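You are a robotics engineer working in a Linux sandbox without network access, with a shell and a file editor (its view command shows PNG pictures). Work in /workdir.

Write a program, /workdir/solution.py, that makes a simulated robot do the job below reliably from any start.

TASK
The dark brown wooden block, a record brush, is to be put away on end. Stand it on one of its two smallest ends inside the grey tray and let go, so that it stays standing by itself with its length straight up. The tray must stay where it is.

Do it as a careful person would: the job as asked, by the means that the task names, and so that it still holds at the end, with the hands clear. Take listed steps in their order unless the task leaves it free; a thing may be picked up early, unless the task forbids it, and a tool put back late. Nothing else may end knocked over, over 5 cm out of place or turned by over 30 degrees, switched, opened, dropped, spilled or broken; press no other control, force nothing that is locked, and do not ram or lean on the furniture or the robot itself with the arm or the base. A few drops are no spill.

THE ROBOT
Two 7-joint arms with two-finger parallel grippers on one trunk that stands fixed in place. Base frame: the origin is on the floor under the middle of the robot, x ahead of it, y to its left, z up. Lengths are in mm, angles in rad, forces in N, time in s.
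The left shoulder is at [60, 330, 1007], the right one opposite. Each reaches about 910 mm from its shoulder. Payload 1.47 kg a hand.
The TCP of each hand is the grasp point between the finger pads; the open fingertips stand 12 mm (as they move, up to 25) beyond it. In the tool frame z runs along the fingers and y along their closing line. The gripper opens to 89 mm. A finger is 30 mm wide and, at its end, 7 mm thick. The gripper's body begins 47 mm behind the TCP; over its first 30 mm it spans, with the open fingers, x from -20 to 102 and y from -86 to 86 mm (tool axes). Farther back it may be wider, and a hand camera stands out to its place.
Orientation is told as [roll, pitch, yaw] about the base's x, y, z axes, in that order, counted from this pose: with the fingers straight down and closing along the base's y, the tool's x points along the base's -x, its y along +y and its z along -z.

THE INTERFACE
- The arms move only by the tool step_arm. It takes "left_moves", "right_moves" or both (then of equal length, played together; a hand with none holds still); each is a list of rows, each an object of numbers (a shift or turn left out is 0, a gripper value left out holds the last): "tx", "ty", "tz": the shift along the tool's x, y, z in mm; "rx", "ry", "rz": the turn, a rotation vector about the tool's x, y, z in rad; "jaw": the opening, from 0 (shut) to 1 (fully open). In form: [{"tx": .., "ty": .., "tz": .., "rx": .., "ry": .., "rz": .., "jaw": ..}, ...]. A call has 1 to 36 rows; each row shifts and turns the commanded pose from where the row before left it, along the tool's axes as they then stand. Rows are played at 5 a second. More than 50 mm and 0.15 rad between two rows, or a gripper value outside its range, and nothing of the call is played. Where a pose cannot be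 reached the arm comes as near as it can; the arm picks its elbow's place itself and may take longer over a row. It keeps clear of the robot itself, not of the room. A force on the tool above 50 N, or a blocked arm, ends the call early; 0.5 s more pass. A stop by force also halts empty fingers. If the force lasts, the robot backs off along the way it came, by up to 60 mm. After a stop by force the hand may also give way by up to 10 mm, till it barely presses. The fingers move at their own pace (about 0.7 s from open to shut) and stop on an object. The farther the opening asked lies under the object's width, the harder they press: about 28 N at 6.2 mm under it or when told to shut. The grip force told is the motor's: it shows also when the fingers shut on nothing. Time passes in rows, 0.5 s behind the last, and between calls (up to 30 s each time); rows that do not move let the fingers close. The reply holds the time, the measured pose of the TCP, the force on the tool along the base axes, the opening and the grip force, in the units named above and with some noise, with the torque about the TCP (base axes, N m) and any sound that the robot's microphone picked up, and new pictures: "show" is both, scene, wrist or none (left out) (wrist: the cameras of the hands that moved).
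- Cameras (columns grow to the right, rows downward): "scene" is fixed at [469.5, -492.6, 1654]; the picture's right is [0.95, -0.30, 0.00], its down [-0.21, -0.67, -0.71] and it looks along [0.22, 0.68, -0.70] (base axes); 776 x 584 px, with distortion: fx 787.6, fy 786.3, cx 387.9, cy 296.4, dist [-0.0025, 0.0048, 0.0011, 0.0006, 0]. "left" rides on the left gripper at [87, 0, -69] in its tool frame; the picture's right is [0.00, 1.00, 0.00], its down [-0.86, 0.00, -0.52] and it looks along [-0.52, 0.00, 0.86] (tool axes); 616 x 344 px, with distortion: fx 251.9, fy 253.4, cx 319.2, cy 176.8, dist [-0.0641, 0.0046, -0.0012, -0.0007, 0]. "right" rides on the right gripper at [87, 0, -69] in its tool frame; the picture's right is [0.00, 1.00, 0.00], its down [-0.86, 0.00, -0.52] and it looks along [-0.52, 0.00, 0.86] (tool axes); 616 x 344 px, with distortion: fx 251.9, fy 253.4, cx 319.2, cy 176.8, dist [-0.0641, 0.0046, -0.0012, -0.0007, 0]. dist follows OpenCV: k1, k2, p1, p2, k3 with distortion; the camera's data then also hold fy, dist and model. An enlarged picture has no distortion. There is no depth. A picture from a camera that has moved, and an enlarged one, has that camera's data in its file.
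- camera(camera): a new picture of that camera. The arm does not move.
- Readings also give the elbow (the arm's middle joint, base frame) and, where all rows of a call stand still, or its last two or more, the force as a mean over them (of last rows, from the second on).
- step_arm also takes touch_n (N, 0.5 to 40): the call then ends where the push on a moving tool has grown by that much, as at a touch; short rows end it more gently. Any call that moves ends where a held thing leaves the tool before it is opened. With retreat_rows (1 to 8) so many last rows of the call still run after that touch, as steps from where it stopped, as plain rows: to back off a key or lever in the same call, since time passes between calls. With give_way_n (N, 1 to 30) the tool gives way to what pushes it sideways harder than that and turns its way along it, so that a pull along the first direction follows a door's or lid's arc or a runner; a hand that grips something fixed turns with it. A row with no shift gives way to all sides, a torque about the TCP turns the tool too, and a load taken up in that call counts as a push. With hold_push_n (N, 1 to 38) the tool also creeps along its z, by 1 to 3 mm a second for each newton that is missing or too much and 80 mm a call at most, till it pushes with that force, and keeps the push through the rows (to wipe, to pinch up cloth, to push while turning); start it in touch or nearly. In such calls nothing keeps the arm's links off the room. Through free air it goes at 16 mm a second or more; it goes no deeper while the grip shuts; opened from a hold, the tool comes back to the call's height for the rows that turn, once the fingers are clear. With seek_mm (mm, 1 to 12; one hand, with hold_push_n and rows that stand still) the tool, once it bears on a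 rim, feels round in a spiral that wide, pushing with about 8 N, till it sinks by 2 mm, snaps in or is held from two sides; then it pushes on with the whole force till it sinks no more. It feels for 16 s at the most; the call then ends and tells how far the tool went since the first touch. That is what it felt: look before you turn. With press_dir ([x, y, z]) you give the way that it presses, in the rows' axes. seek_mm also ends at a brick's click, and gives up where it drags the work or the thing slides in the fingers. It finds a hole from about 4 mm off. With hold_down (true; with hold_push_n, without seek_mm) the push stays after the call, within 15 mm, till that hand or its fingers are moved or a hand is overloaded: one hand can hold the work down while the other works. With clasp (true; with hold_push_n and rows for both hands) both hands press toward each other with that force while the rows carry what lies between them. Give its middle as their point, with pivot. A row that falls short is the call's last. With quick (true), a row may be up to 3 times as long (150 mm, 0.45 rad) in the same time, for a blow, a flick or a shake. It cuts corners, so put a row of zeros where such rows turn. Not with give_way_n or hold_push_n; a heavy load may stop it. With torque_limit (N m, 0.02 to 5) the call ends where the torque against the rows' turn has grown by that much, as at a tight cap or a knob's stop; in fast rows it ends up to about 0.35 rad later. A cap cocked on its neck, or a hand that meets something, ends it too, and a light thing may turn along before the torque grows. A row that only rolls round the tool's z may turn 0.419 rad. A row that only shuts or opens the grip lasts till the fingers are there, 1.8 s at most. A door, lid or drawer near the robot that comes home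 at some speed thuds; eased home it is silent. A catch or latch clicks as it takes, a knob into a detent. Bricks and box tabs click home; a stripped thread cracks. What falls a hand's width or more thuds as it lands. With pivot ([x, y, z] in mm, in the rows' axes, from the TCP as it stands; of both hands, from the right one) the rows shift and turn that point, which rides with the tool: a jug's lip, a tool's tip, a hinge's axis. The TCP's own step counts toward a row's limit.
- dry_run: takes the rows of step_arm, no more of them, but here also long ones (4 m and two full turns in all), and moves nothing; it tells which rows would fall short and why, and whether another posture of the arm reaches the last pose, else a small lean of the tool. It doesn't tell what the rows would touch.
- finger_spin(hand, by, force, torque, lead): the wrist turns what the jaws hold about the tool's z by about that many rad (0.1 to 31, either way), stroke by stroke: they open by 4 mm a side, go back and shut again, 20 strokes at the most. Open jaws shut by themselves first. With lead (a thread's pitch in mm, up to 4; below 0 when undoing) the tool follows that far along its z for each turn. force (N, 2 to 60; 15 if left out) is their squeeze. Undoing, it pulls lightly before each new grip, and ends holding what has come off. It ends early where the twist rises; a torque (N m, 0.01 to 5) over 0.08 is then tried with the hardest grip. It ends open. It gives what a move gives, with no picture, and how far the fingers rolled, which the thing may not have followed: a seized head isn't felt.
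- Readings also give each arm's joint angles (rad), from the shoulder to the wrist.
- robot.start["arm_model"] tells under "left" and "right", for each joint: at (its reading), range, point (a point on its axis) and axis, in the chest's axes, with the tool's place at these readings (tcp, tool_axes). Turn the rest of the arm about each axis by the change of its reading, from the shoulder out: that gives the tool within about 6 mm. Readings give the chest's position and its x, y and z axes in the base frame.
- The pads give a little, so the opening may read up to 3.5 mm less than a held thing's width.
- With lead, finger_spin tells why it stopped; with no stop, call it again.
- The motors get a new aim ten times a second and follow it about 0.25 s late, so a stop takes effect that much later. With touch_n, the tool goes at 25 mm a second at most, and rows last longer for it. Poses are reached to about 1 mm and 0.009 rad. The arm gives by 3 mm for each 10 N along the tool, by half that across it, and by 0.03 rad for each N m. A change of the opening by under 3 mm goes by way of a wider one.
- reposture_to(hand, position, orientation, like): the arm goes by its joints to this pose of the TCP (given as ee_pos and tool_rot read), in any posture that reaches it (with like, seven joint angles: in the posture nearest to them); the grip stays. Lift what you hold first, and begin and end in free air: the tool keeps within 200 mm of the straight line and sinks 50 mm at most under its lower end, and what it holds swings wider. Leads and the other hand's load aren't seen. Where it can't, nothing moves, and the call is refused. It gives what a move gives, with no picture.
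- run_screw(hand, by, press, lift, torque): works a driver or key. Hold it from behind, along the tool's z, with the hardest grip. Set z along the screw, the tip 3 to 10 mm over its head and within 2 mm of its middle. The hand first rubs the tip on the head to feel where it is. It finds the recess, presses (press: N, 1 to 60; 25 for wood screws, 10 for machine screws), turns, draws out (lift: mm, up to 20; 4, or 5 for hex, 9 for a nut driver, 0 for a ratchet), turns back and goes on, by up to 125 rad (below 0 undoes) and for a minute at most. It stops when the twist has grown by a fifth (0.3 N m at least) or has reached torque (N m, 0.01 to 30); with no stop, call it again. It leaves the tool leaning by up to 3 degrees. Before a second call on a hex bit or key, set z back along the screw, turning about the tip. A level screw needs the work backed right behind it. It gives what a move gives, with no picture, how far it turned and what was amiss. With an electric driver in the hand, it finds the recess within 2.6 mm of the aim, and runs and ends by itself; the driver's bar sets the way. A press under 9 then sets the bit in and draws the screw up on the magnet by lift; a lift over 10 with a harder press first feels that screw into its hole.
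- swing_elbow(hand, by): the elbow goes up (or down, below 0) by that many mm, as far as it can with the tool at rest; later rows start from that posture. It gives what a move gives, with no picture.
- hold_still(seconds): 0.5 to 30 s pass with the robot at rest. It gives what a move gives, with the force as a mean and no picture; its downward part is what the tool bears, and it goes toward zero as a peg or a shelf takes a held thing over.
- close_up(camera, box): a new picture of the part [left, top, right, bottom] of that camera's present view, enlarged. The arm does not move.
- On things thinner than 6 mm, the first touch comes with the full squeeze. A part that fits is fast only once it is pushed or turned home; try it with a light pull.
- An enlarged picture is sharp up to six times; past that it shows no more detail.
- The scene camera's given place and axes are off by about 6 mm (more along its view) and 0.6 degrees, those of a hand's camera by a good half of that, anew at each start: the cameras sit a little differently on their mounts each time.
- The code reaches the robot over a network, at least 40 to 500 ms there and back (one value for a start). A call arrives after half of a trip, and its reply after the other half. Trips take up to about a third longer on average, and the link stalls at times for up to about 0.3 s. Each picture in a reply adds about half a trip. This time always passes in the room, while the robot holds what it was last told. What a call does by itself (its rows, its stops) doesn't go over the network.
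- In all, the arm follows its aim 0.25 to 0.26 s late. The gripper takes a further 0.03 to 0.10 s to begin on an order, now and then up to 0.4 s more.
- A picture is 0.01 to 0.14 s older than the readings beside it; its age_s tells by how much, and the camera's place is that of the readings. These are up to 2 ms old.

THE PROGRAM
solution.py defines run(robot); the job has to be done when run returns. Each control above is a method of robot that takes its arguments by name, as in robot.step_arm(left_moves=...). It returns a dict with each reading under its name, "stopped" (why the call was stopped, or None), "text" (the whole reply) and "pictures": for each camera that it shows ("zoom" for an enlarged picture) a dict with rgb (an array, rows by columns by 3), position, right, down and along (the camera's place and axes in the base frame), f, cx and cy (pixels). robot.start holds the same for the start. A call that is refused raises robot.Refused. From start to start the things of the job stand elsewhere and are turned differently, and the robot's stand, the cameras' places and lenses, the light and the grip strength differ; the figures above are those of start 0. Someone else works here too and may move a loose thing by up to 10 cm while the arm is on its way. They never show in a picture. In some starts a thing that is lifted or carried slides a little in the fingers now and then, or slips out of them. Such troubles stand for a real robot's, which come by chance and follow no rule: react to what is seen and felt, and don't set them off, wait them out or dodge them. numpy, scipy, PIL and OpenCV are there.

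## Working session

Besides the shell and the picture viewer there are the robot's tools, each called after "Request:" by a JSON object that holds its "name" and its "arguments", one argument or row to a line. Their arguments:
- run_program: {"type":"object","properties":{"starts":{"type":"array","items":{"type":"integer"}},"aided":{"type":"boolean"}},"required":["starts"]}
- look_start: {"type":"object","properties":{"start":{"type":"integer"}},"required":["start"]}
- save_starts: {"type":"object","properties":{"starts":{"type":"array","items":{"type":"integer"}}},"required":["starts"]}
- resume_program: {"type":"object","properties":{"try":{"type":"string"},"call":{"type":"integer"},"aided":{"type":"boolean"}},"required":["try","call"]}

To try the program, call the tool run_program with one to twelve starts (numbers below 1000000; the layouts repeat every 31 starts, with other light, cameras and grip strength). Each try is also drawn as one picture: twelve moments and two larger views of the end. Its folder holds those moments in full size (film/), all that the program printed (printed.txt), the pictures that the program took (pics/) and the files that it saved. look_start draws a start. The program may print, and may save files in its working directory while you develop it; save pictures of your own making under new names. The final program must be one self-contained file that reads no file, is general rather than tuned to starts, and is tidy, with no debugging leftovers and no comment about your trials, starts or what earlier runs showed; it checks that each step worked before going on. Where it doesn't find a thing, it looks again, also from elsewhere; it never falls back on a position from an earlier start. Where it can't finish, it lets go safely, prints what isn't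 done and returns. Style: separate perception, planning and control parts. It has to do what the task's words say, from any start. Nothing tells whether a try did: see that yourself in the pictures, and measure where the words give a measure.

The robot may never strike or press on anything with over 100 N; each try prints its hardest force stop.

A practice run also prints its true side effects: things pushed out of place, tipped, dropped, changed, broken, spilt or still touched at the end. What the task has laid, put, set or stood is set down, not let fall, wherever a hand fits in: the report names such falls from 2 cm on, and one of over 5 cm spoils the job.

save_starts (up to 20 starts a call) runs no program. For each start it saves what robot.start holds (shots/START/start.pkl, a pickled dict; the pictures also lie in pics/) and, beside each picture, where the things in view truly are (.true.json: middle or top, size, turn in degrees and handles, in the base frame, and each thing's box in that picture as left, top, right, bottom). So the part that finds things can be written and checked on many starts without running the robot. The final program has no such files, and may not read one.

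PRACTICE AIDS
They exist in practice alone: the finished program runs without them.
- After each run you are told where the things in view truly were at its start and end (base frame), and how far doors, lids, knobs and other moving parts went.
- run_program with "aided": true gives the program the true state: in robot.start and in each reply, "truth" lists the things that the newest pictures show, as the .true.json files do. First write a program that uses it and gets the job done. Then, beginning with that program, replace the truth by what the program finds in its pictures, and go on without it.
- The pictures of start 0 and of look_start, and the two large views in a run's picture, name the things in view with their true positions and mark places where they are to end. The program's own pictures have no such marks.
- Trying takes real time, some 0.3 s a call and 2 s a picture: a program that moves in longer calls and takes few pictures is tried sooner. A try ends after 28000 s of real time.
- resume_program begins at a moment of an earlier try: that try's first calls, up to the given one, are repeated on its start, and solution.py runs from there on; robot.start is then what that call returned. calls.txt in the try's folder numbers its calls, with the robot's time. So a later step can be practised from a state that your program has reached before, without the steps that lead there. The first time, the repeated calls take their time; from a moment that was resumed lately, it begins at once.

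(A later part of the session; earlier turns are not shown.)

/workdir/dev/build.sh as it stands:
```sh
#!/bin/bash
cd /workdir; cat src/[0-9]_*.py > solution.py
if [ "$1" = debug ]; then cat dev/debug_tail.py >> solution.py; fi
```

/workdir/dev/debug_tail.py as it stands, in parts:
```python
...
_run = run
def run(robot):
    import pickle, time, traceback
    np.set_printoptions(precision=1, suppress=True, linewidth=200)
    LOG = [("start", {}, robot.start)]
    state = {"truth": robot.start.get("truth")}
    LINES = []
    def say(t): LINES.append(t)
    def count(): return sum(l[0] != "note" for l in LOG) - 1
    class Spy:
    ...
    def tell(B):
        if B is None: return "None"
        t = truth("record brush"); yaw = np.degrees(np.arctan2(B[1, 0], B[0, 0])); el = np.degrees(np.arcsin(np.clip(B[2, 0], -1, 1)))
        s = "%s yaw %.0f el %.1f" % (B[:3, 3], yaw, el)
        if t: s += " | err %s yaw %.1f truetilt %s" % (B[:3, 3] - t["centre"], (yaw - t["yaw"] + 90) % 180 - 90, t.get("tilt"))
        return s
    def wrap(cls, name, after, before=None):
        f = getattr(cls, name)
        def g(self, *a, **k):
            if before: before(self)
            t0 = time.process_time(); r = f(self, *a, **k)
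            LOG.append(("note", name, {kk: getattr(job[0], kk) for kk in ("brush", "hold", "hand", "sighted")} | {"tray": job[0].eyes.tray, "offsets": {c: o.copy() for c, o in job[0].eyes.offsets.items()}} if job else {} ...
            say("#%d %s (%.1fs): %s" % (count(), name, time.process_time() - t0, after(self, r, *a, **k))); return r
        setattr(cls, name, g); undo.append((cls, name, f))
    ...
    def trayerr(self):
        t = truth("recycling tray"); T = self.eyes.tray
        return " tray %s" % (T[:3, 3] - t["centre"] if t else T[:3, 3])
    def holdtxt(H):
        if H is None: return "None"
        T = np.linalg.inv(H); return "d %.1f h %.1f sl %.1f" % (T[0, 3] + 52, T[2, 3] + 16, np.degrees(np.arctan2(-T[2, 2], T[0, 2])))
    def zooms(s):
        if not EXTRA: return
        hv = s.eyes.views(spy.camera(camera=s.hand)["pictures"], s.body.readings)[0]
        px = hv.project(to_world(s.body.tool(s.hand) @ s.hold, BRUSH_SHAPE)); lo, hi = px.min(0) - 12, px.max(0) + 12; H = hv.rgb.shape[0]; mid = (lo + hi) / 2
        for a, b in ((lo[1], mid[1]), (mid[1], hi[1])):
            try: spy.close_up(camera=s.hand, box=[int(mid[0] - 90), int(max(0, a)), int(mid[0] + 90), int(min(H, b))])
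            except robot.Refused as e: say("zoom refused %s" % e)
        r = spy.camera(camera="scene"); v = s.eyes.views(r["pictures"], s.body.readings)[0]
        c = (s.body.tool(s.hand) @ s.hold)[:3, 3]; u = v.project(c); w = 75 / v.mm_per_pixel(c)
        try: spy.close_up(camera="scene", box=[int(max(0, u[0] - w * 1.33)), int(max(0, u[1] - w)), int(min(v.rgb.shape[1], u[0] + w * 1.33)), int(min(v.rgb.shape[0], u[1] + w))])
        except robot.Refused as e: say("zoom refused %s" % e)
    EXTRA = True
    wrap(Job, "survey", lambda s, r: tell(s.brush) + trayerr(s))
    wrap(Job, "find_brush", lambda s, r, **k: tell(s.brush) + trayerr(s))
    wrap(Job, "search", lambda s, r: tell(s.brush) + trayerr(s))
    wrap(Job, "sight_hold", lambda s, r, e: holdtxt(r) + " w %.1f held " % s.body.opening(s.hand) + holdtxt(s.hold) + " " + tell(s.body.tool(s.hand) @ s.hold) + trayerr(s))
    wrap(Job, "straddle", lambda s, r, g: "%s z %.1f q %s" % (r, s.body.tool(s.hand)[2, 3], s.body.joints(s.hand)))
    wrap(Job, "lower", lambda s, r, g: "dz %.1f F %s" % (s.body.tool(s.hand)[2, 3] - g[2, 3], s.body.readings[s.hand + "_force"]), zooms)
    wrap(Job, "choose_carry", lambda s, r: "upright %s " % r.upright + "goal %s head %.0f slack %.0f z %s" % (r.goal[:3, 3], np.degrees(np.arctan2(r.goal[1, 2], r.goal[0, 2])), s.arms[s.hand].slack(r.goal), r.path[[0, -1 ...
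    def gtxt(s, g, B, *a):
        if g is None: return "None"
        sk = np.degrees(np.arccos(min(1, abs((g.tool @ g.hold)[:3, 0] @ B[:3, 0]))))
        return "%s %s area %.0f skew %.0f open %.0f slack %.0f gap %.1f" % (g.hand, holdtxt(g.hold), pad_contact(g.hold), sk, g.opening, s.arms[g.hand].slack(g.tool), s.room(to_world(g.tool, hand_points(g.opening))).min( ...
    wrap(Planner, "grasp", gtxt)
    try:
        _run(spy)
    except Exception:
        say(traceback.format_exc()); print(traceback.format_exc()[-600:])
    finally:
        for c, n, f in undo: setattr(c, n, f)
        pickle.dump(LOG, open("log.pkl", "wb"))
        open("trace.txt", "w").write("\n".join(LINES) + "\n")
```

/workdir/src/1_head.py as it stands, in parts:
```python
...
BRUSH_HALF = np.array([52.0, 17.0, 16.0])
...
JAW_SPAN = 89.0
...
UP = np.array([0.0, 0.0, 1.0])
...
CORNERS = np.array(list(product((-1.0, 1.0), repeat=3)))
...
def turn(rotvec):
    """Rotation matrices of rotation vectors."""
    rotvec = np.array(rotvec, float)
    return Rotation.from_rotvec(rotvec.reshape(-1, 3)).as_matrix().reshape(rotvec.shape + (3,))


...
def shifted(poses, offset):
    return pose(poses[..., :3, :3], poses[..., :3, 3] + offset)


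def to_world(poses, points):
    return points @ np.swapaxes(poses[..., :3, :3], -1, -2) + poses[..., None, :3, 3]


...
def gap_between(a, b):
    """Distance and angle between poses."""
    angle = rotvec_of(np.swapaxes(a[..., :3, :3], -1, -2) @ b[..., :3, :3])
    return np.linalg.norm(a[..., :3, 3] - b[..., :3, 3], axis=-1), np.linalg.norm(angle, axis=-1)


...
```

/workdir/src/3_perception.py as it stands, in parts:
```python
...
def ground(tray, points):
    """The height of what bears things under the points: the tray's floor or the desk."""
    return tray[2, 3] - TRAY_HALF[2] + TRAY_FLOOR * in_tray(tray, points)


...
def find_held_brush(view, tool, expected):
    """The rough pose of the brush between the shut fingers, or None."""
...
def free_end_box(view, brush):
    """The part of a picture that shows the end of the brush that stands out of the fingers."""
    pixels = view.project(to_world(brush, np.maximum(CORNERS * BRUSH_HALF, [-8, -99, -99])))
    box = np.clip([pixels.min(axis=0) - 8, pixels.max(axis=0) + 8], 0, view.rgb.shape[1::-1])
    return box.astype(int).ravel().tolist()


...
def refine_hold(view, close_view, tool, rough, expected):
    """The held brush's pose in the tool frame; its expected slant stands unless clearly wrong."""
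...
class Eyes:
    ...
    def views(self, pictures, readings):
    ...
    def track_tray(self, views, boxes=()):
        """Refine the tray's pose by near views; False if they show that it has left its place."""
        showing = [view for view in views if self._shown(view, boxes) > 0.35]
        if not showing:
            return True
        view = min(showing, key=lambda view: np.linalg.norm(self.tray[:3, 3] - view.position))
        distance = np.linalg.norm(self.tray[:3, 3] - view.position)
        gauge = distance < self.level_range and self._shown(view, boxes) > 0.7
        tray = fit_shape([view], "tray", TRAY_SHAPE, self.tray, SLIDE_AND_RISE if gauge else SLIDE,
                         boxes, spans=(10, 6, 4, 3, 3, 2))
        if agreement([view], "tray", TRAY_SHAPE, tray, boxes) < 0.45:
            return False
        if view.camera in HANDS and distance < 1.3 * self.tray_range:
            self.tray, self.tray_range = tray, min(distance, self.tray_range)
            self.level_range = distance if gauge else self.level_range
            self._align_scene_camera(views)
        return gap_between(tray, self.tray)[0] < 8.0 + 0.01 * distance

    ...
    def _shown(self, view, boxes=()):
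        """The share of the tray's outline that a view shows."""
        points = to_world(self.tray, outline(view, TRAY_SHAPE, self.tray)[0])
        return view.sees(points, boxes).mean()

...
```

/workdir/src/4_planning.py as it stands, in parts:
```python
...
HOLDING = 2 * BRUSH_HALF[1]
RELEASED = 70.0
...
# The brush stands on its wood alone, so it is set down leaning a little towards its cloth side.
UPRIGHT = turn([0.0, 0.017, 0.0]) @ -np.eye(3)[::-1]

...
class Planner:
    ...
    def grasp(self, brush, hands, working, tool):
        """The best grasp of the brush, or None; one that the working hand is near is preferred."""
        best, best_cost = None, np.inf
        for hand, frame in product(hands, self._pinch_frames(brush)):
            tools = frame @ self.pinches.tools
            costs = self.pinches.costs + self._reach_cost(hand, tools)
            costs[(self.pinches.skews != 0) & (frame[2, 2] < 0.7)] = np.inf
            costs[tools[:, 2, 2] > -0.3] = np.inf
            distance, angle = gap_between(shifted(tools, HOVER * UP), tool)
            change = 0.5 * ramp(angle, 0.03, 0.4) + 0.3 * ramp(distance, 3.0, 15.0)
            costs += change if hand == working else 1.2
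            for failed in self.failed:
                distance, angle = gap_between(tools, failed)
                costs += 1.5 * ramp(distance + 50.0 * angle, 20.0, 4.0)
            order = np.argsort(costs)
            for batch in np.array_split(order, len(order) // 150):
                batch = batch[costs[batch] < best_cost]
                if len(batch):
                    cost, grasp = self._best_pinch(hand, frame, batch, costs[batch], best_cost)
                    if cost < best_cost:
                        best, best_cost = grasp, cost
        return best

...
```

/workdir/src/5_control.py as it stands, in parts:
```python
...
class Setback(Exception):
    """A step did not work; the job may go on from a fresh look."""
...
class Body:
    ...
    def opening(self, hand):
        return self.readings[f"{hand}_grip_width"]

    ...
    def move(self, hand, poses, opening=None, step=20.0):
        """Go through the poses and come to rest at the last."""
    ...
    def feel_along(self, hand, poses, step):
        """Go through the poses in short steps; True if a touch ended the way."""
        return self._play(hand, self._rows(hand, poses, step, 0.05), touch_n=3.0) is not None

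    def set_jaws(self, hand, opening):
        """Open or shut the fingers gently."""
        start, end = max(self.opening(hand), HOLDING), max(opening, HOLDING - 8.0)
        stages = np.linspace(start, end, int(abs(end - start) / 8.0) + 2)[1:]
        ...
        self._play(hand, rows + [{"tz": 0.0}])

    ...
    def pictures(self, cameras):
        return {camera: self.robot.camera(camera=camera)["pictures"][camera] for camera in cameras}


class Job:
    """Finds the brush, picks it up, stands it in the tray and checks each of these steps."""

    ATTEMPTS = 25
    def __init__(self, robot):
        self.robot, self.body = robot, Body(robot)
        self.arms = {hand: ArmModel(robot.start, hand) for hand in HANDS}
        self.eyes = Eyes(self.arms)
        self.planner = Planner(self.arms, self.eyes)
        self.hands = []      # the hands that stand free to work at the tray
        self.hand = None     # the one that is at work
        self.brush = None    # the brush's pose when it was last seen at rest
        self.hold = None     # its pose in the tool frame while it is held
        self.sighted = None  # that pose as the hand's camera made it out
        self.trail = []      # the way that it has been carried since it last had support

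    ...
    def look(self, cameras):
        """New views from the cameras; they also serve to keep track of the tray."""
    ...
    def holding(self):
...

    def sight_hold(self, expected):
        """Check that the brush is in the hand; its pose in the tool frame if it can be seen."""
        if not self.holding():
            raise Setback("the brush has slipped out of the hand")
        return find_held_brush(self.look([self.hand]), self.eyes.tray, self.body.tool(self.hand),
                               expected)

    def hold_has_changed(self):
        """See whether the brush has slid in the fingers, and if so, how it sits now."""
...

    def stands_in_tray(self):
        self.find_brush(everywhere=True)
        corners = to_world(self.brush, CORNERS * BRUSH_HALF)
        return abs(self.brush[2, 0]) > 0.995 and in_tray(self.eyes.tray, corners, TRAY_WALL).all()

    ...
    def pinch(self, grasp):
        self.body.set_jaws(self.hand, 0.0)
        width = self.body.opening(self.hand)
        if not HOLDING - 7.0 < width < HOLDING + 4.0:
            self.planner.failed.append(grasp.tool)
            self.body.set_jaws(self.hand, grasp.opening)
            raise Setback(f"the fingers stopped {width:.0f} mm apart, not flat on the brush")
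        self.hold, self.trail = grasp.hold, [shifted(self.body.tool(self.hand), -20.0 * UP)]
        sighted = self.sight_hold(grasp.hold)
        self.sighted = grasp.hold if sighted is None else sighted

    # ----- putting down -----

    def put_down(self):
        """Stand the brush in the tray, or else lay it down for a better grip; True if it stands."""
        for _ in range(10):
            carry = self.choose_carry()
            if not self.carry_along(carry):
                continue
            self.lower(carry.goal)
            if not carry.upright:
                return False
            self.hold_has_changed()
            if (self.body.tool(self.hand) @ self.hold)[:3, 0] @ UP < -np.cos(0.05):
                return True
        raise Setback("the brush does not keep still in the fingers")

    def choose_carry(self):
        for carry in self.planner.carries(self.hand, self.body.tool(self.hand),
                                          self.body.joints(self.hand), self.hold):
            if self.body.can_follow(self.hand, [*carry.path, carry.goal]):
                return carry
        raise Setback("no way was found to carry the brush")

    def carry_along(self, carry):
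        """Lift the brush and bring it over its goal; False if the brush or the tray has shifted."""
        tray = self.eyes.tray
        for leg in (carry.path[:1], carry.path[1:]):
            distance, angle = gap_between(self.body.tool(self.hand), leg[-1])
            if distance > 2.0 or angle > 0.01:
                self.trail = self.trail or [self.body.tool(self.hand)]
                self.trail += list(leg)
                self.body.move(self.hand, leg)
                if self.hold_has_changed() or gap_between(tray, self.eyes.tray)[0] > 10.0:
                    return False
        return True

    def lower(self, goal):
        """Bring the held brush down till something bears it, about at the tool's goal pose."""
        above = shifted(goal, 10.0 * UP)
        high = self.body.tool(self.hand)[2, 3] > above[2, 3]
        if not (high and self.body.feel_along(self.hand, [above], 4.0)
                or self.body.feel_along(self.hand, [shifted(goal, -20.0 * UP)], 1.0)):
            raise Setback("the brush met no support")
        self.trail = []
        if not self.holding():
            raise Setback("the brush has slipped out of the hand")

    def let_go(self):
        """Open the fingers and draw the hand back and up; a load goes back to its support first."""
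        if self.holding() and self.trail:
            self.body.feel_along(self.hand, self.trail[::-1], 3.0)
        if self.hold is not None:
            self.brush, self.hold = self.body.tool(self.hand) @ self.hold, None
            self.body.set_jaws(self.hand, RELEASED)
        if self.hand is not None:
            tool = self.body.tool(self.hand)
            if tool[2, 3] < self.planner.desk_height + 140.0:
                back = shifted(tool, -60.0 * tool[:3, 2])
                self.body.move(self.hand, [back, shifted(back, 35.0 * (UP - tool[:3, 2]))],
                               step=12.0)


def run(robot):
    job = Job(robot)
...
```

```bash
cd /workdir; python - <<'E'
p='src/5_control.py';s=open(p).read()
def between(a,b,new):
    global s
    i=s.index(a);j=s.index(b,i);s=s[:i]+new+s[j:]
s=s.replace('''        self.sighted = None  # that pose as the hand's camera made it out
''','')
s=s.replace('''        self.hands = []      #''','''        self.hands = []    #''').replace("self.hand = None     #","self.hand = None   #").replace("self.brush = None    #","self.brush = None  #").replace("self.hold = None     #","self.hold = None   #").replace("self.trail = []      #","self.trail = []    #")
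s=s.replace('''for camera in cameras}

''','''for camera in cameras}

    def close_up(self, camera, box):
        return {camera: self.robot.close_up(camera=camera, box=box)["pictures"]["zoom"]}

''',1)
between("    def sight_hold","    def stands_in_tray",'''    def hold_has_changed(self, cameras=()):
        """See how the brush sits in the fingers now; True if it has slid or turned there."""
        if not self.holding():
            raise Setback("the brush has slipped out of the hand")
        tool, view = self.body.tool(self.hand), self.look([self.hand, *cameras])[0]
        rough = find_held_brush(view, tool, self.hold)
        if rough is None:
            return False
        picture = self.body.close_up(self.hand, free_end_box(view, rough))
        close_view = self.eyes.views(picture, self.body.readings)[0]
        earlier, self.hold = self.hold, refine_hold(view, close_view, tool, rough, self.hold)
        distance, angle = gap_between(earlier, self.hold)
        return distance > 10.0 or angle > 0.01

''')
s=s.replace('''        self.hold, self.trail = grasp.hold, [shifted(self.body.tool(self.hand), -20.0 * UP)]
        sighted = self.sight_hold(grasp.hold)
        self.sighted = grasp.hold if sighted is None else sighted
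''','''        self.hold, self.trail = grasp.hold, []
''')
between("    def put_down","    def choose_carry",'''    def put_down(self):
        """Stand the brush in the tray, or else lay it down for a better grip; True if it stands."""
        for _ in range(10):
            carry = self.choose_carry()
            if self.carry_along(carry) and self.lower():
                return carry.upright
        raise Setback("the brush does not keep still in the fingers")

''')
between("    def carry_along","def run(robot)",'''    def carry_along(self, carry):
        """Lift the brush and bring it over its goal; False if the brush or the tray has shifted."""
        tray = self.eyes.tray
        for leg in (carry.path[:1], carry.path[1:]):
            tool = self.body.tool(self.hand)
            distance, angle = gap_between(tool, leg[-1])
            if distance > 2.0 or angle > 0.015:
                self.trail = [*(self.trail or [shifted(tool, -10.0 * UP)]), *leg]
                self.body.move(self.hand, leg)
                if self.hold_has_changed(["scene"]) or gap_between(tray, self.eyes.tray)[0] > 12.0:
                    return False
        return True

    def lower(self):
        """Bring the held brush down till something bears it; False if that comes amiss."""
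        tool = self.body.tool(self.hand)
        corners = to_world(tool @ self.hold, CORNERS * BRUSH_HALF)
        drop = (corners[:, 2] - ground(self.eyes.tray, corners)).min()
        if not (drop > 12.0 and self.body.feel_along(self.hand, [shifted(tool, (8 - drop) * UP)], 4.0)
                or self.body.feel_along(self.hand, [shifted(tool, (-20 - drop) * UP)], 1.0)):
            raise Setback("the brush met no support")
        early = self.body.tool(self.hand)[2, 3] - (tool[2, 3] - drop)
        if (abs(early) > 8.0 or not self.holding()) and (self.hold_has_changed() or early > 18.0):
            return False
        self.trail = []
        return True

    def let_go(self):
        """Open the fingers and draw the hand back and up; a load goes back to its support first."""
        if self.hand is None:
            return
        if self.holding():
            if self.trail:
                self.body.feel_along(self.hand, self.trail[::-1], 3.0)
            self.brush = self.body.tool(self.hand) @ self.hold
            self.body.set_jaws(self.hand, RELEASED)
        self.hold, tool = None, self.body.tool(self.hand)
        if tool[2, 3] < self.planner.desk_height + 140.0:
            back = shifted(tool, -60.0 * tool[:3, 2])
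            self.body.move(self.hand, [back, shifted(back, 35.0 * (UP - tool[:3, 2]))], step=12.0)
        if self.body.opening(self.hand) < HOLDING:
            self.body.set_jaws(self.hand, JAW_SPAN)


''')
open(p,'w').write(s)
p='src/4_planning.py';s=open(p).read()
s=s.replace("turn([0.0, 0.017, 0.0])","turn([0.0, 0.026, 0.0])")
s=s.replace("costs += change if hand == working else 1.2","costs += change if hand == working else 2.0")
open(p,'w').write(s)
p='src/3_perception.py';s=open(p).read()
s=s.replace("self._shown(view, boxes) > 0.35]","self._shown(view, boxes) > 0.3]")
open(p,'w').write(s)

p='dev/debug_tail.py';s=open(p).read()
s=s.replace('("brush", "hold", "hand", "sighted")','("brush", "hold", "hand")')
i=s.index("    def zooms");j=s.index("    wrap(Job, \"survey\"");s=s[:i]+s[j:]
i=s.index('    wrap(Job, "sight_hold"');j=s.index('    wrap(Job, "straddle"')
s=s[:i]+'''    wrap(Job, "hold_has_changed", lambda s, r, *a: "%s [%s] w %.1f " % (r, state.pop("ax", "-"), s.body.opening(s.hand)) + holdtxt(s.hold) + " " + tell(s.body.tool(s.hand) @ s.hold) + trayerr(s))
    G = globals(); ax0 = G["brush_axis"]
    def ax(view, brush):
        a = ax0(view, brush); j = job[0]; Rr = (j.body.tool(j.hand) @ j.hold)[:3, :3]
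        ang = lambda v: np.degrees(np.arctan2((v @ Rr)[2], (v @ Rr)[0]))
        state["ax"] = "rough %.1f axis %s" % (ang(brush[:3, 0]), "None" if a is None else "%.1f" % ang(a)); return a
    G["brush_axis"] = ax
'''+s[j:]
i=s.index('    wrap(Job, "lower"');j=s.index('    wrap(Job, "choose_carry"')
s=s[:i]+'''    wrap(Job, "lower", lambda s, r: "%s %s" % (r, tell(s.body.tool(s.hand) @ s.hold)))
'''+s[j:]
s=s.replace("        for c, n, f in undo: setattr(c, n, f)\n","        for c, n, f in undo: setattr(c, n, f)\n        G[\"brush_axis\"] = ax0\n")
s=s.replace("    try:\n        _run(spy)","    if 'SABOTAGE' in G: G['SABOTAGE'](undo, job, say)\n    try:\n        _run(spy)")
s=s.replace("for c, n, f in undo: setattr","for c, n, f in undo[::-1]: setattr")
open(p,'w').write(s)
E
cat > dev/show.sh <<'E'
#!/bin/bash
# show.sh RUNPREFIX starts...
r=$1; shift; for s in "$@"; do echo "== $s"; grep -v "${SKIP:-XXXX}" /workdir/runs/${r}_start$s/trace.txt | sed 's/([0-9.]*s)//; s/step_arm stopped: stopped in//; s/truetilt/tt/; s/hold_has_changed/hold/; s/ q \[.*//; s/  */ /g' | grep -v "force on the tool changed" | cut -c1-${W:-175}; done
E
chmod +x dev/show.sh; dev/build.sh debug; python -c "import solution"
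```

```text
(no output)
```

Request:
{"name": "run_program", "arguments": {
  "starts": [10,12,17,18,19,20,23,26],
  "aided": true
}}

```text
start 10: the program ran to its end; ended at 141 s after 77 calls; force stops 0; side effects: none; picture: runs/012_start10/film.png
truly, at the start (base frame, mm): record brush middle [870.0, 27.0, 866.0], turned 81.0 degrees; recycling tray middle [721.0, 155.0, 865.0], turned 45.0 degrees; stapler arm middle [560.0, 261.0, 891.0], turned to -0.0 degrees (shut 0.0, open 9.0); tape dispenser middle [410.0, 410.0, 886.0], turned -45.0 degrees; stapler middle [559.0, 262.0, 866.0], turned -45.0 degrees; ink pad middle [297.0, 509.0, 856.0], turned -45.0 degrees; cash box right latch middle [666.0, 464.0, 907.0], turned to 0.2 degrees (shut 0.0, open 100.0); cash box left latch middle [563.0, 567.0, 907.0], turned to 0.2 degrees (shut 0.0, open 100.0); rubber stamp middle [223.0, 569.0, 882.0], turned -45.0 degrees
truly, at the end (base frame, mm): record brush middle [721.0, 157.0, 906.0], turned -133.0 degrees; recycling tray middle [721.0, 155.0, 865.0], turned 45.0 degrees; stapler arm middle [560.0, 261.0, 891.0], turned to -0.0 degrees (shut 0.0, open 9.0); stapler middle [559.0, 262.0, 866.0], turned -45.0 degrees; tape dispenser middle [410.0, 410.0, 886.0], turned -45.0 degrees; ink pad middle [297.0, 509.0, 856.0], turned -45.0 degrees; cash box right latch middle [666.0, 464.0, 907.0], turned to 0.2 degrees (shut 0.0, open 100.0); cash box left latch middle [563.0, 567.0, 907.0], turned to 0.2 degrees (shut 0.0, open 100.0)
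truly, parts that move: stapler arm turns from 0 (shut) to 9 (open) degrees: -0 at the start, -0 to -0 on the way, -0 at the end; cash box right latch turns from 0 (shut) to 100 (open) degrees: 0.2 at the start, 0.2 to 0.2 on the way, 0.2 at the end; cash box left latch turns from 0 (shut) to 100 (open) degrees: 0.2 at the start, 0.2 to 0.2 on the way, 0.2 at the end; cash box lid turns from 0 (shut) to 100 (open) degrees: -0.2 at the start, -0.2 to -0.2 on the way, -0.2 at the end
Trying again: a move was stopped in row 10 (right hand): the held thing left the tool; the commanded pose is now the measured one
Done: the brush stands on end in the tray.

start 12: the program ran to its end; ended at 52 s after 31 calls; force stops 0; side effects: none; picture: runs/012_start12/film.png
truly, at the start (base frame, mm): record brush middle [846.0, -76.0, 866.0], turned 104.0 degrees; recycling tray middle [686.0, 120.0, 865.0], turned 45.0 degrees; stapler arm middle [524.0, 225.0, 891.0], turned to -0.0 degrees (shut 0.0, open 9.0); stapler middle [523.0, 226.0, 866.0], turned -45.0 degrees; tape dispenser middle [375.0, 375.0, 886.0], turned -45.0 degrees
truly, at the end (base frame, mm): record brush middle [690.0, 121.0, 906.0], turned -155.0 degrees; recycling tray middle [686.0, 120.0, 865.0], turned 45.0 degrees; stapler arm middle [524.0, 225.0, 891.0], turned to -0.0 degrees (shut 0.0, open 9.0); stapler middle [523.0, 226.0, 866.0], turned -45.0 degrees; tape dispenser middle [375.0, 375.0, 886.0], turned -45.0 degrees; ink pad middle [262.0, 474.0, 856.0], turned -45.0 degrees; cash box right latch middle [631.0, 429.0, 907.0], turned to 0.2 degrees (shut 0.0, open 100.0); cash box left latch middle [528.0, 531.0, 907.0], turned to 0.2 degrees (shut 0.0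, open 100.0); rubber stamp middle [187.0, 534.0, 882.0], turned -45.0 degrees; cash box lid middle [643.0, 544.0, 928.0], turned to -0.2 degrees (shut 0.0, open 100.0); postal scale tare button middle [409.0, 629.0, 869.0], slid to -0.0 (shut 0.0, open 2.0)
truly, parts that move: stapler arm turns from 0 (shut) to 9 (open) degrees: -0 at the start, -0 to -0 on the way, -0 at the end; cash box right latch turns from 0 (shut) to 100 (open) degrees: 0.2 at the start, 0.2 to 0.2 on the way, 0.2 at the end; cash box left latch turns from 0 (shut) to 100 (open) degrees: 0.2 at the start, 0.2 to 0.2 on the way, 0.2 at the end; cash box lid turns from 0 (shut) to 100 (open) degrees: -0.2 at the start, -0.2 to -0.2 on the way, -0.2 at the end; postal scale tare button slides from 0 (shut) to 2 (open) mm: -0 at the start, -0 to -0 on the way, -0 at the end
Done: the brush stands on end in the tray.

start 17: the program ran to its end; ended at 53 s after 31 calls; force stops 0; side effects: none; picture: runs/012_start17/film.png
truly, at the start (base frame, mm): record brush middle [817.0, -15.0, 866.0], turned -85.0 degrees; recycling tray middle [757.0, 120.0, 865.0], turned 45.0 degrees; stapler arm middle [595.0, 225.0, 891.0], turned to -0.0 degrees (shut 0.0, open 9.0); tape dispenser middle [446.0, 375.0, 886.0], turned -45.0 degrees; stapler middle [594.0, 226.0, 866.0], turned -45.0 degrees; ink pad middle [332.0, 474.0, 856.0], turned -45.0 degrees; rubber stamp middle [258.0, 534.0, 882.0], turned -45.0 degrees
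truly, at the end (base frame, mm): record brush middle [735.0, 106.0, 906.0], turned 44.0 degrees; recycling tray middle [757.0, 120.0, 865.0], turned 45.0 degrees; stapler arm middle [595.0, 225.0, 891.0], turned to -0.0 degrees (shut 0.0, open 9.0); stapler middle [594.0, 226.0, 866.0], turned -45.0 degrees; tape dispenser middle [446.0, 375.0, 886.0], turned -45.0 degrees; ink pad middle [332.0, 474.0, 856.0], turned -45.0 degrees; rubber stamp middle [258.0, 534.0, 882.0], turned -45.0 degrees; cash box right latch middle [701.0, 429.0, 907.0], turned to 0.2 degrees (shut 0.0, open 100.0); cash box left latch middle [599.0, 531.0, 907.0], turned to 0.2 degrees (shut 0.0, open 100.0)
truly, parts that move: stapler arm turns from 0 (shut) to 9 (open) degrees: -0 at the start, -0 to -0 on the way, -0 at the end; cash box left latch turns from 0 (shut) to 100 (open) degrees: 0.2 at the start, 0.2 to 0.2 on the way, 0.2 at the end; cash box right latch turns from 0 (shut) to 100 (open) degrees: 0.2 at the start, 0.2 to 0.2 on the way, 0.2 at the end; cash box lid turns from 0 (shut) to 100 (open) degrees: -0.2 at the start, -0.2 to -0.2 on the way, -0.2 at the end
Done: the brush stands on end in the tray.

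start 18: the program ran to its end; ended at 56 s after 31 calls; force stops 0; side effects: none; picture: runs/012_start18/film.png
truly, at the start (base frame, mm): record brush middle [847.0, 61.0, 866.0], turned -105.0 degrees; recycling tray middle [686.0, 120.0, 865.0], turned 45.0 degrees; stapler arm middle [524.0, 225.0, 891.0], turned to -0.0 degrees (shut 0.0, open 9.0); tape dispenser middle [375.0, 375.0, 886.0], turned -45.0 degrees; stapler middle [523.0, 226.0, 866.0], turned -45.0 degrees; ink pad middle [262.0, 474.0, 856.0], turned -45.0 degrees
truly, at the end (base frame, mm): record brush middle [686.0, 120.0, 906.0], turned 56.0 degrees; recycling tray middle [686.0, 120.0, 865.0], turned 45.0 degrees; stapler arm middle [524.0, 225.0, 891.0], turned to -0.0 degrees (shut 0.0, open 9.0); stapler middle [523.0, 226.0, 866.0], turned -45.0 degrees; tape dispenser middle [375.0, 375.0, 886.0], turned -45.0 degrees; ink pad middle [262.0, 474.0, 856.0], turned -45.0 degrees; cash box right latch middle [631.0, 429.0, 907.0], turned to 0.2 degrees (shut 0.0, open 100.0); cash box left latch middle [528.0, 531.0, 907.0], turned to 0.2 degrees (shut 0.0, open 100.0); rubber stamp middle [187.0, 534.0, 882.0], turned -45.0 degrees; cash box lid middle [643.0, 544.0, 928.0], turned to -0.2 degrees (shut 0.0, open 100.0); postal scale tare button middle [409.0, 629.0, 869.0], slid to -0.0 (shut 0.0, open 2.0)
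truly, parts that move: stapler arm turns from 0 (shut) to 9 (open) degrees: -0 at the start, -0 to -0 on the way, -0 at the end; cash box left latch turns from 0 (shut) to 100 (open) degrees: 0.2 at the start, 0.2 to 0.2 on the way, 0.2 at the end; cash box right latch turns from 0 (shut) to 100 (open) degrees: 0.2 at the start, 0.2 to 0.2 on the way, 0.2 at the end; cash box lid turns from 0 (shut) to 100 (open) degrees: -0.2 at the start, -0.2 to -0.2 on the way, -0.2 at the end; postal scale tare button slides from 0 (shut) to 2 (open) mm: -0 at the start, -0 to -0 on the way, -0 at the end
Done: the brush stands on end in the tray.

start 19: the program ran to its end; ended at 56 s after 31 calls; force stops 0; side effects: none; picture: runs/012_start19/film.png
truly, at the start (base frame, mm): record brush middle [923.0, 112.0, 866.0], turned 115.0 degrees; recycling tray middle [721.0, 85.0, 865.0], turned 45.0 degrees; tape dispenser middle [410.0, 339.0, 886.0], turned -45.0 degrees; stapler arm middle [560.0, 190.0, 891.0], turned to -0.0 degrees (shut 0.0, open 9.0); stapler middle [559.0, 191.0, 866.0], turned -45.0 degrees; ink pad middle [297.0, 438.0, 856.0], turned -45.0 degrees; rubber stamp middle [223.0, 499.0, 882.0], turned -45.0 degrees; cash box left latch middle [563.0, 496.0, 907.0], turned to 0.2 degrees (shut 0.0, open 100.0); cash box right latch middle [666.0, 393.0, 907.0], turned to 0.2 degrees (shut 0.0, open 100.0)
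truly, at the end (base frame, mm): record brush middle [716.0, 87.0, 906.0], turned 10.0 degrees; recycling tray middle [721.0, 85.0, 865.0], turned 45.0 degrees; stapler arm middle [560.0, 190.0, 891.0], turned to -0.0 degrees (shut 0.0, open 9.0); stapler middle [559.0, 191.0, 866.0], turned -45.0 degrees; cash box right latch middle [666.0, 393.0, 907.0], turned to 0.2 degrees (shut 0.0, open 100.0); tape dispenser middle [410.0, 339.0, 886.0], turned -45.0 degrees
truly, parts that move: stapler arm turns from 0 (shut) to 9 (open) degrees: -0 at the start, -0 to -0 on the way, -0 at the end; cash box left latch turns from 0 (shut) to 100 (open) degrees: 0.2 at the start, 0.2 to 0.2 on the way, 0.2 at the end; cash box right latch turns from 0 (shut) to 100 (open) degrees: 0.2 at the start, 0.2 to 0.2 on the way, 0.2 at the end; cash box lid turns from 0 (shut) to 100 (open) degrees: -0.2 at the start, -0.2 to -0.2 on the way, -0.2 at the end
Done: the brush stands on end in the tray.

start 20: the program ran to its end; ended at 86 s after 49 calls; force stops 0; side effects: none; picture: runs/012_start20/film.png
truly, at the start (base frame, mm): record brush middle [937.0, 129.0, 866.0], turned -155.0 degrees; recycling tray middle [721.0, 155.0, 865.0], turned 45.0 degrees; stapler arm middle [560.0, 261.0, 891.0], turned to -0.0 degrees (shut 0.0, open 9.0); tape dispenser middle [410.0, 410.0, 886.0], turned -45.0 degrees; stapler middle [559.0, 262.0, 866.0], turned -45.0 degrees
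truly, at the end (base frame, mm): record brush middle [716.0, 159.0, 906.0], turned -45.0 degrees; recycling tray middle [721.0, 155.0, 865.0], turned 45.0 degrees; stapler arm middle [560.0, 261.0, 891.0], turned to -0.0 degrees (shut 0.0, open 9.0); stapler middle [559.0, 262.0, 866.0], turned -45.0 degrees; cash box right latch middle [666.0, 464.0, 907.0], turned to 0.2 degrees (shut 0.0, open 100.0); tape dispenser middle [410.0, 410.0, 886.0], turned -45.0 degrees; cash box lid middle [678.0, 579.0, 928.0], turned to -0.2 degrees (shut 0.0, open 100.0); cassette box middle [868.0, 432.0, 1354.0], turned -45.0 degrees; cassette box middle [884.0, 421.0, 1354.0], turned -45.0 degrees; cassette box middle [856.0, 447.0, 1354.0], turned -45.0 degrees; cassette box middle [844.0, 462.0, 1354.0], turned -45.0 degrees; cassette box middle [828.0, 472.0, 1354.0], turned -45.0 degrees; cash box left latch middle [563.0, 567.0, 907.0], turned to 0.2 degrees (shut 0.0, open 100.0); cassette box middle [816.0, 488.0, 1354.0], turned -45.0 degrees; cassette box middle [801.0, 500.0, 1354.0], turned -45.0 degrees; cash box middle [666.0, 566.0, 879.0], turned -45.0 degrees
truly, parts that move: stapler arm turns from 0 (shut) to 9 (open) degrees: -0 at the start, -0 to -0 on the way, -0 at the end; cash box right latch turns from 0 (shut) to 100 (open) degrees: 0.2 at the start, 0.2 to 0.2 on the way, 0.2 at the end; cash box lid turns from 0 (shut) to 100 (open) degrees: -0.2 at the start, -0.2 to -0.2 on the way, -0.2 at the end; cash box left latch turns from 0 (shut) to 100 (open) degrees: 0.2 at the start, 0.2 to 0.2 on the way, 0.2 at the end
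Trying again: a move was stopped in row 4 (left hand): the held thing left the tool; the commanded pose is now the measured one
Done: the brush stands on end in the tray.

start 23: the program ran to its end; ended at 54 s after 30 calls; force stops 0; side effects: none; picture: runs/012_start23/film.png
truly, at the start (base frame, mm): record brush middle [819.0, 143.0, 866.0], turned -138.0 degrees; recycling tray middle [686.0, 191.0, 865.0], turned 45.0 degrees; stapler arm middle [524.0, 296.0, 891.0], turned to -0.0 degrees (shut 0.0, open 9.0); stapler middle [523.0, 297.0, 866.0], turned -45.0 degrees; tape dispenser middle [375.0, 445.0, 886.0], turned -45.0 degrees
truly, at the end (base frame, mm): record brush middle [685.0, 193.0, 906.0], turned -42.0 degrees; recycling tray middle [686.0, 191.0, 865.0], turned 45.0 degrees; stapler arm middle [524.0, 296.0, 891.0], turned to -0.0 degrees (shut 0.0, open 9.0); stapler middle [523.0, 297.0, 866.0], turned -45.0 degrees; cash box right latch middle [631.0, 499.0, 907.0], turned to 0.2 degrees (shut 0.0, open 100.0); tape dispenser middle [375.0, 445.0, 886.0], turned -45.0 degrees; cash box lid middle [643.0, 614.0, 928.0], turned to -0.2 degrees (shut 0.0, open 100.0); cash box left latch middle [528.0, 602.0, 907.0], turned to 0.2 degrees (shut 0.0, open 100.0); cash box middle [630.0, 602.0, 879.0], turned -45.0 degrees; cassette box middle [849.0, 457.0, 1354.0], turned -45.0 degrees
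truly, parts that move: stapler arm turns from 0 (shut) to 9 (open) degrees: -0 at the start, -0 to -0 on the way, -0 at the end; cash box right latch turns from 0 (shut) to 100 (open) degrees: 0.2 at the start, 0.2 to 0.2 on the way, 0.2 at the end; cash box lid turns from 0 (shut) to 100 (open) degrees: -0.2 at the start, -0.2 to -0.2 on the way, -0.2 at the end; cash box left latch turns from 0 (shut) to 100 (open) degrees: 0.2 at the start, 0.2 to 0.2 on the way, 0.2 at the end
Done: the brush stands on end in the tray.

start 26: the program ran to its end; ended at 63 s after 36 calls; force stops 0; side effects: none; picture: runs/012_start26/film.png
truly, at the start (base frame, mm): record brush middle [788.0, 36.0, 866.0], turned -116.0 degrees; recycling tray middle [686.0, 120.0, 865.0], turned 45.0 degrees; stapler arm middle [524.0, 225.0, 891.0], turned to -0.0 degrees (shut 0.0, open 9.0); tape dispenser middle [375.0, 375.0, 886.0], turned -45.0 degrees; stapler middle [523.0, 226.0, 866.0], turned -45.0 degrees; ink pad middle [262.0, 474.0, 856.0], turned -45.0 degrees; cash box right latch middle [631.0, 429.0, 907.0], turned to 0.2 degrees (shut 0.0, open 100.0); cash box left latch middle [528.0, 531.0, 907.0], turned to 0.2 degrees (shut 0.0, open 100.0); rubber stamp middle [187.0, 534.0, 882.0], turned -45.0 degrees
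truly, at the end (base frame, mm): record brush middle [684.0, 121.0, 906.0], turned 46.0 degrees; recycling tray middle [686.0, 120.0, 865.0], turned 45.0 degrees; stapler arm middle [524.0, 225.0, 891.0], turned to -0.0 degrees (shut 0.0, open 9.0); stapler middle [523.0, 226.0, 866.0], turned -45.0 degrees; tape dispenser middle [375.0, 375.0, 886.0], turned -45.0 degrees; ink pad middle [262.0, 474.0, 856.0], turned -45.0 degrees; cash box right latch middle [631.0, 429.0, 907.0], turned to 0.2 degrees (shut 0.0, open 100.0); cash box left latch middle [528.0, 531.0, 907.0], turned to 0.2 degrees (shut 0.0, open 100.0); rubber stamp middle [187.0, 534.0, 882.0], turned -45.0 degrees; cash box lid middle [643.0, 544.0, 928.0], turned to -0.2 degrees (shut 0.0, open 100.0); postal scale tare button middle [409.0, 629.0, 869.0], slid to -0.0 (shut 0.0, open 2.0)
truly, parts that move: stapler arm turns from 0 (shut) to 9 (open) degrees: -0 at the start, -0 to -0 on the way, -0 at the end; cash box right latch turns from 0 (shut) to 100 (open) degrees: 0.2 at the start, 0.2 to 0.2 on the way, 0.2 at the end; cash box left latch turns from 0 (shut) to 100 (open) degrees: 0.2 at the start, 0.2 to 0.2 on the way, 0.2 at the end; cash box lid turns from 0 (shut) to 100 (open) degrees: -0.2 at the start, -0.2 to -0.2 on the way, -0.2 at the end; postal scale tare button slides from 0 (shut) to 2 (open) mm: -0 at the start, -0 to -0 on the way, -0 at the end
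Done: the brush stands on end in the tray.
```

```bash
cd /workdir && ls && wc -l src/*.py solution.py && cat dev/build.sh dev/show.sh dev/debug_tail.py
```

```text
dev
pics
runs
shots
solution.py
src
start0
tab.py
   242 src/1_head.py
   294 src/2_perception.py
   301 src/3_perception.py
   300 src/4_planning.py
   370 src/5_control.py
  1587 solution.py
  3094 total
#!/bin/bash
cd /workdir; cat src/[0-9]_*.py > solution.py
if [ "$1" = debug ]; then cat dev/debug_tail.py >> solution.py; fi
#!/bin/bash
# show.sh RUNPREFIX starts...
r=$1; shift; for s in "$@"; do echo "== $s"; grep -v "${SKIP:-XXXX}" /workdir/runs/${r}_start$s/trace.txt | sed 's/([0-9.]*s)//; s/step_arm stopped: stopped in//; s/truetilt/tt/; s/hold_has_changed/hold/; s/ q \[.*//; s/  */ /g' | grep -v "force on the tool changed" | cut -c1-${W:-175}; done


# ---- dev only ----
_run = run
def run(robot):
    import pickle, time, traceback
    np.set_printoptions(precision=1, suppress=True, linewidth=200)
    LOG = [("start", {}, robot.start)]
    state = {"truth": robot.start.get("truth")}
    LINES = []
    def say(t): LINES.append(t)
    def count(): return sum(l[0] != "note" for l in LOG) - 1
    class Spy:
        start = robot.start; Refused = robot.Refused
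        def __getattr__(self, name):
            f = getattr(robot, name)
            def g(**k):
                r = f(**k); LOG.append((name, k, r))
                if r.get("truth"): state["truth"] = r["truth"]
                if r.get("stopped"): say("   #%d %s stopped: %s %s %s" % (count(), name, r["stopped"][:70], r.get("left_force"), r.get("right_force")))
                if name == "dry_run" and "fall short" in r["text"]: say("   dry: " + r["text"][:150])
                return r
            return g
    spy = Spy()
    def truth(name):
        t = state["truth"] or []
        if isinstance(t, dict): t = t.get("things", [])
        return next((x for x in t if x["name"] == name), None)
    def tell(B):
        if B is None: return "None"
        t = truth("record brush"); yaw = np.degrees(np.arctan2(B[1, 0], B[0, 0])); el = np.degrees(np.arcsin(np.clip(B[2, 0], -1, 1)))
        s = "%s yaw %.0f el %.1f" % (B[:3, 3], yaw, el)
        if t: s += " | err %s yaw %.1f truetilt %s" % (B[:3, 3] - t["centre"], (yaw - t["yaw"] + 90) % 180 - 90, t.get("tilt"))
        return s
    def wrap(cls, name, after, before=None):
        f = getattr(cls, name)
        def g(self, *a, **k):
            if before: before(self)
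            t0 = time.process_time(); r = f(self, *a, **k)
            LOG.append(("note", name, {kk: getattr(job[0], kk) for kk in ("brush", "hold", "hand")} | {"tray": job[0].eyes.tray, "offsets": {c: o.copy() for c, o in job[0].eyes.offsets.items()}} if job else {}))
            say("#%d %s (%.1fs): %s" % (count(), name, time.process_time() - t0, after(self, r, *a, **k))); return r
        setattr(cls, name, g); undo.append((cls, name, f))
    undo = []; job = []
    f0 = Job.__init__
    def init(self, r): f0(self, r); job.append(self)
    Job.__init__ = init; undo.append((Job, "__init__", f0))
    def trayerr(self):
        t = truth("recycling tray"); T = self.eyes.tray
        return " tray %s" % (T[:3, 3] - t["centre"] if t else T[:3, 3])
    def holdtxt(H):
        if H is None: return "None"
        T = np.linalg.inv(H); return "d %.1f h %.1f sl %.1f" % (T[0, 3] + 52, T[2, 3] + 16, np.degrees(np.arctan2(-T[2, 2], T[0, 2])))
    wrap(Job, "survey", lambda s, r: tell(s.brush) + trayerr(s))
    wrap(Job, "find_brush", lambda s, r, **k: tell(s.brush) + trayerr(s))
    wrap(Job, "search", lambda s, r: tell(s.brush) + trayerr(s))
    wrap(Job, "hold_has_changed", lambda s, r, *a: "%s [%s] w %.1f " % (r, state.pop("ax", "-"), s.body.opening(s.hand)) + holdtxt(s.hold) + " " + tell(s.body.tool(s.hand) @ s.hold) + trayerr(s))
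    G = globals(); ax0 = G["brush_axis"]
    def ax(view, brush):
        a = ax0(view, brush); j = job[0]; Rr = (j.body.tool(j.hand) @ j.hold)[:3, :3]
        ang = lambda v: np.degrees(np.arctan2((v @ Rr)[2], (v @ Rr)[0]))
        state["ax"] = "rough %.1f axis %s" % (ang(brush[:3, 0]), "None" if a is None else "%.1f" % ang(a)); return a
    G["brush_axis"] = ax
    wrap(Job, "straddle", lambda s, r, g: "%s z %.1f q %s" % (r, s.body.tool(s.hand)[2, 3], s.body.joints(s.hand)))
    wrap(Job, "lower", lambda s, r: "%s %s" % (r, tell(s.body.tool(s.hand) @ s.hold)))
    wrap(Job, "choose_carry", lambda s, r: "upright %s " % r.upright + "goal %s head %.0f slack %.0f z %s" % (r.goal[:3, 3], np.degrees(np.arctan2(r.goal[1, 2], r.goal[0, 2])), s.arms[s.hand].slack(r.goal), r.path[[0, -1], 2, 3]))
    def gtxt(s, g, B, *a):
        if g is None: return "None"
        sk = np.degrees(np.arccos(min(1, abs((g.tool @ g.hold)[:3, 0] @ B[:3, 0]))))
        return "%s %s area %.0f skew %.0f open %.0f slack %.0f gap %.1f" % (g.hand, holdtxt(g.hold), pad_contact(g.hold), sk, g.opening, s.arms[g.hand].slack(g.tool), s.room(to_world(g.tool, hand_points(g.opening))).min())
    wrap(Planner, "grasp", gtxt)
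    if 'SABOTAGE' in G: G['SABOTAGE'](undo, job, say)
    try:
        _run(spy)
    except Exception:
        say(traceback.format_exc()); print(traceback.format_exc()[-600:])
    finally:
        for c, n, f in undo[::-1]: setattr(c, n, f)
        G["brush_axis"] = ax0
        pickle.dump(LOG, open("log.pkl", "wb"))
        open("trace.txt", "w").write("\n".join(LINES) + "\n")
```

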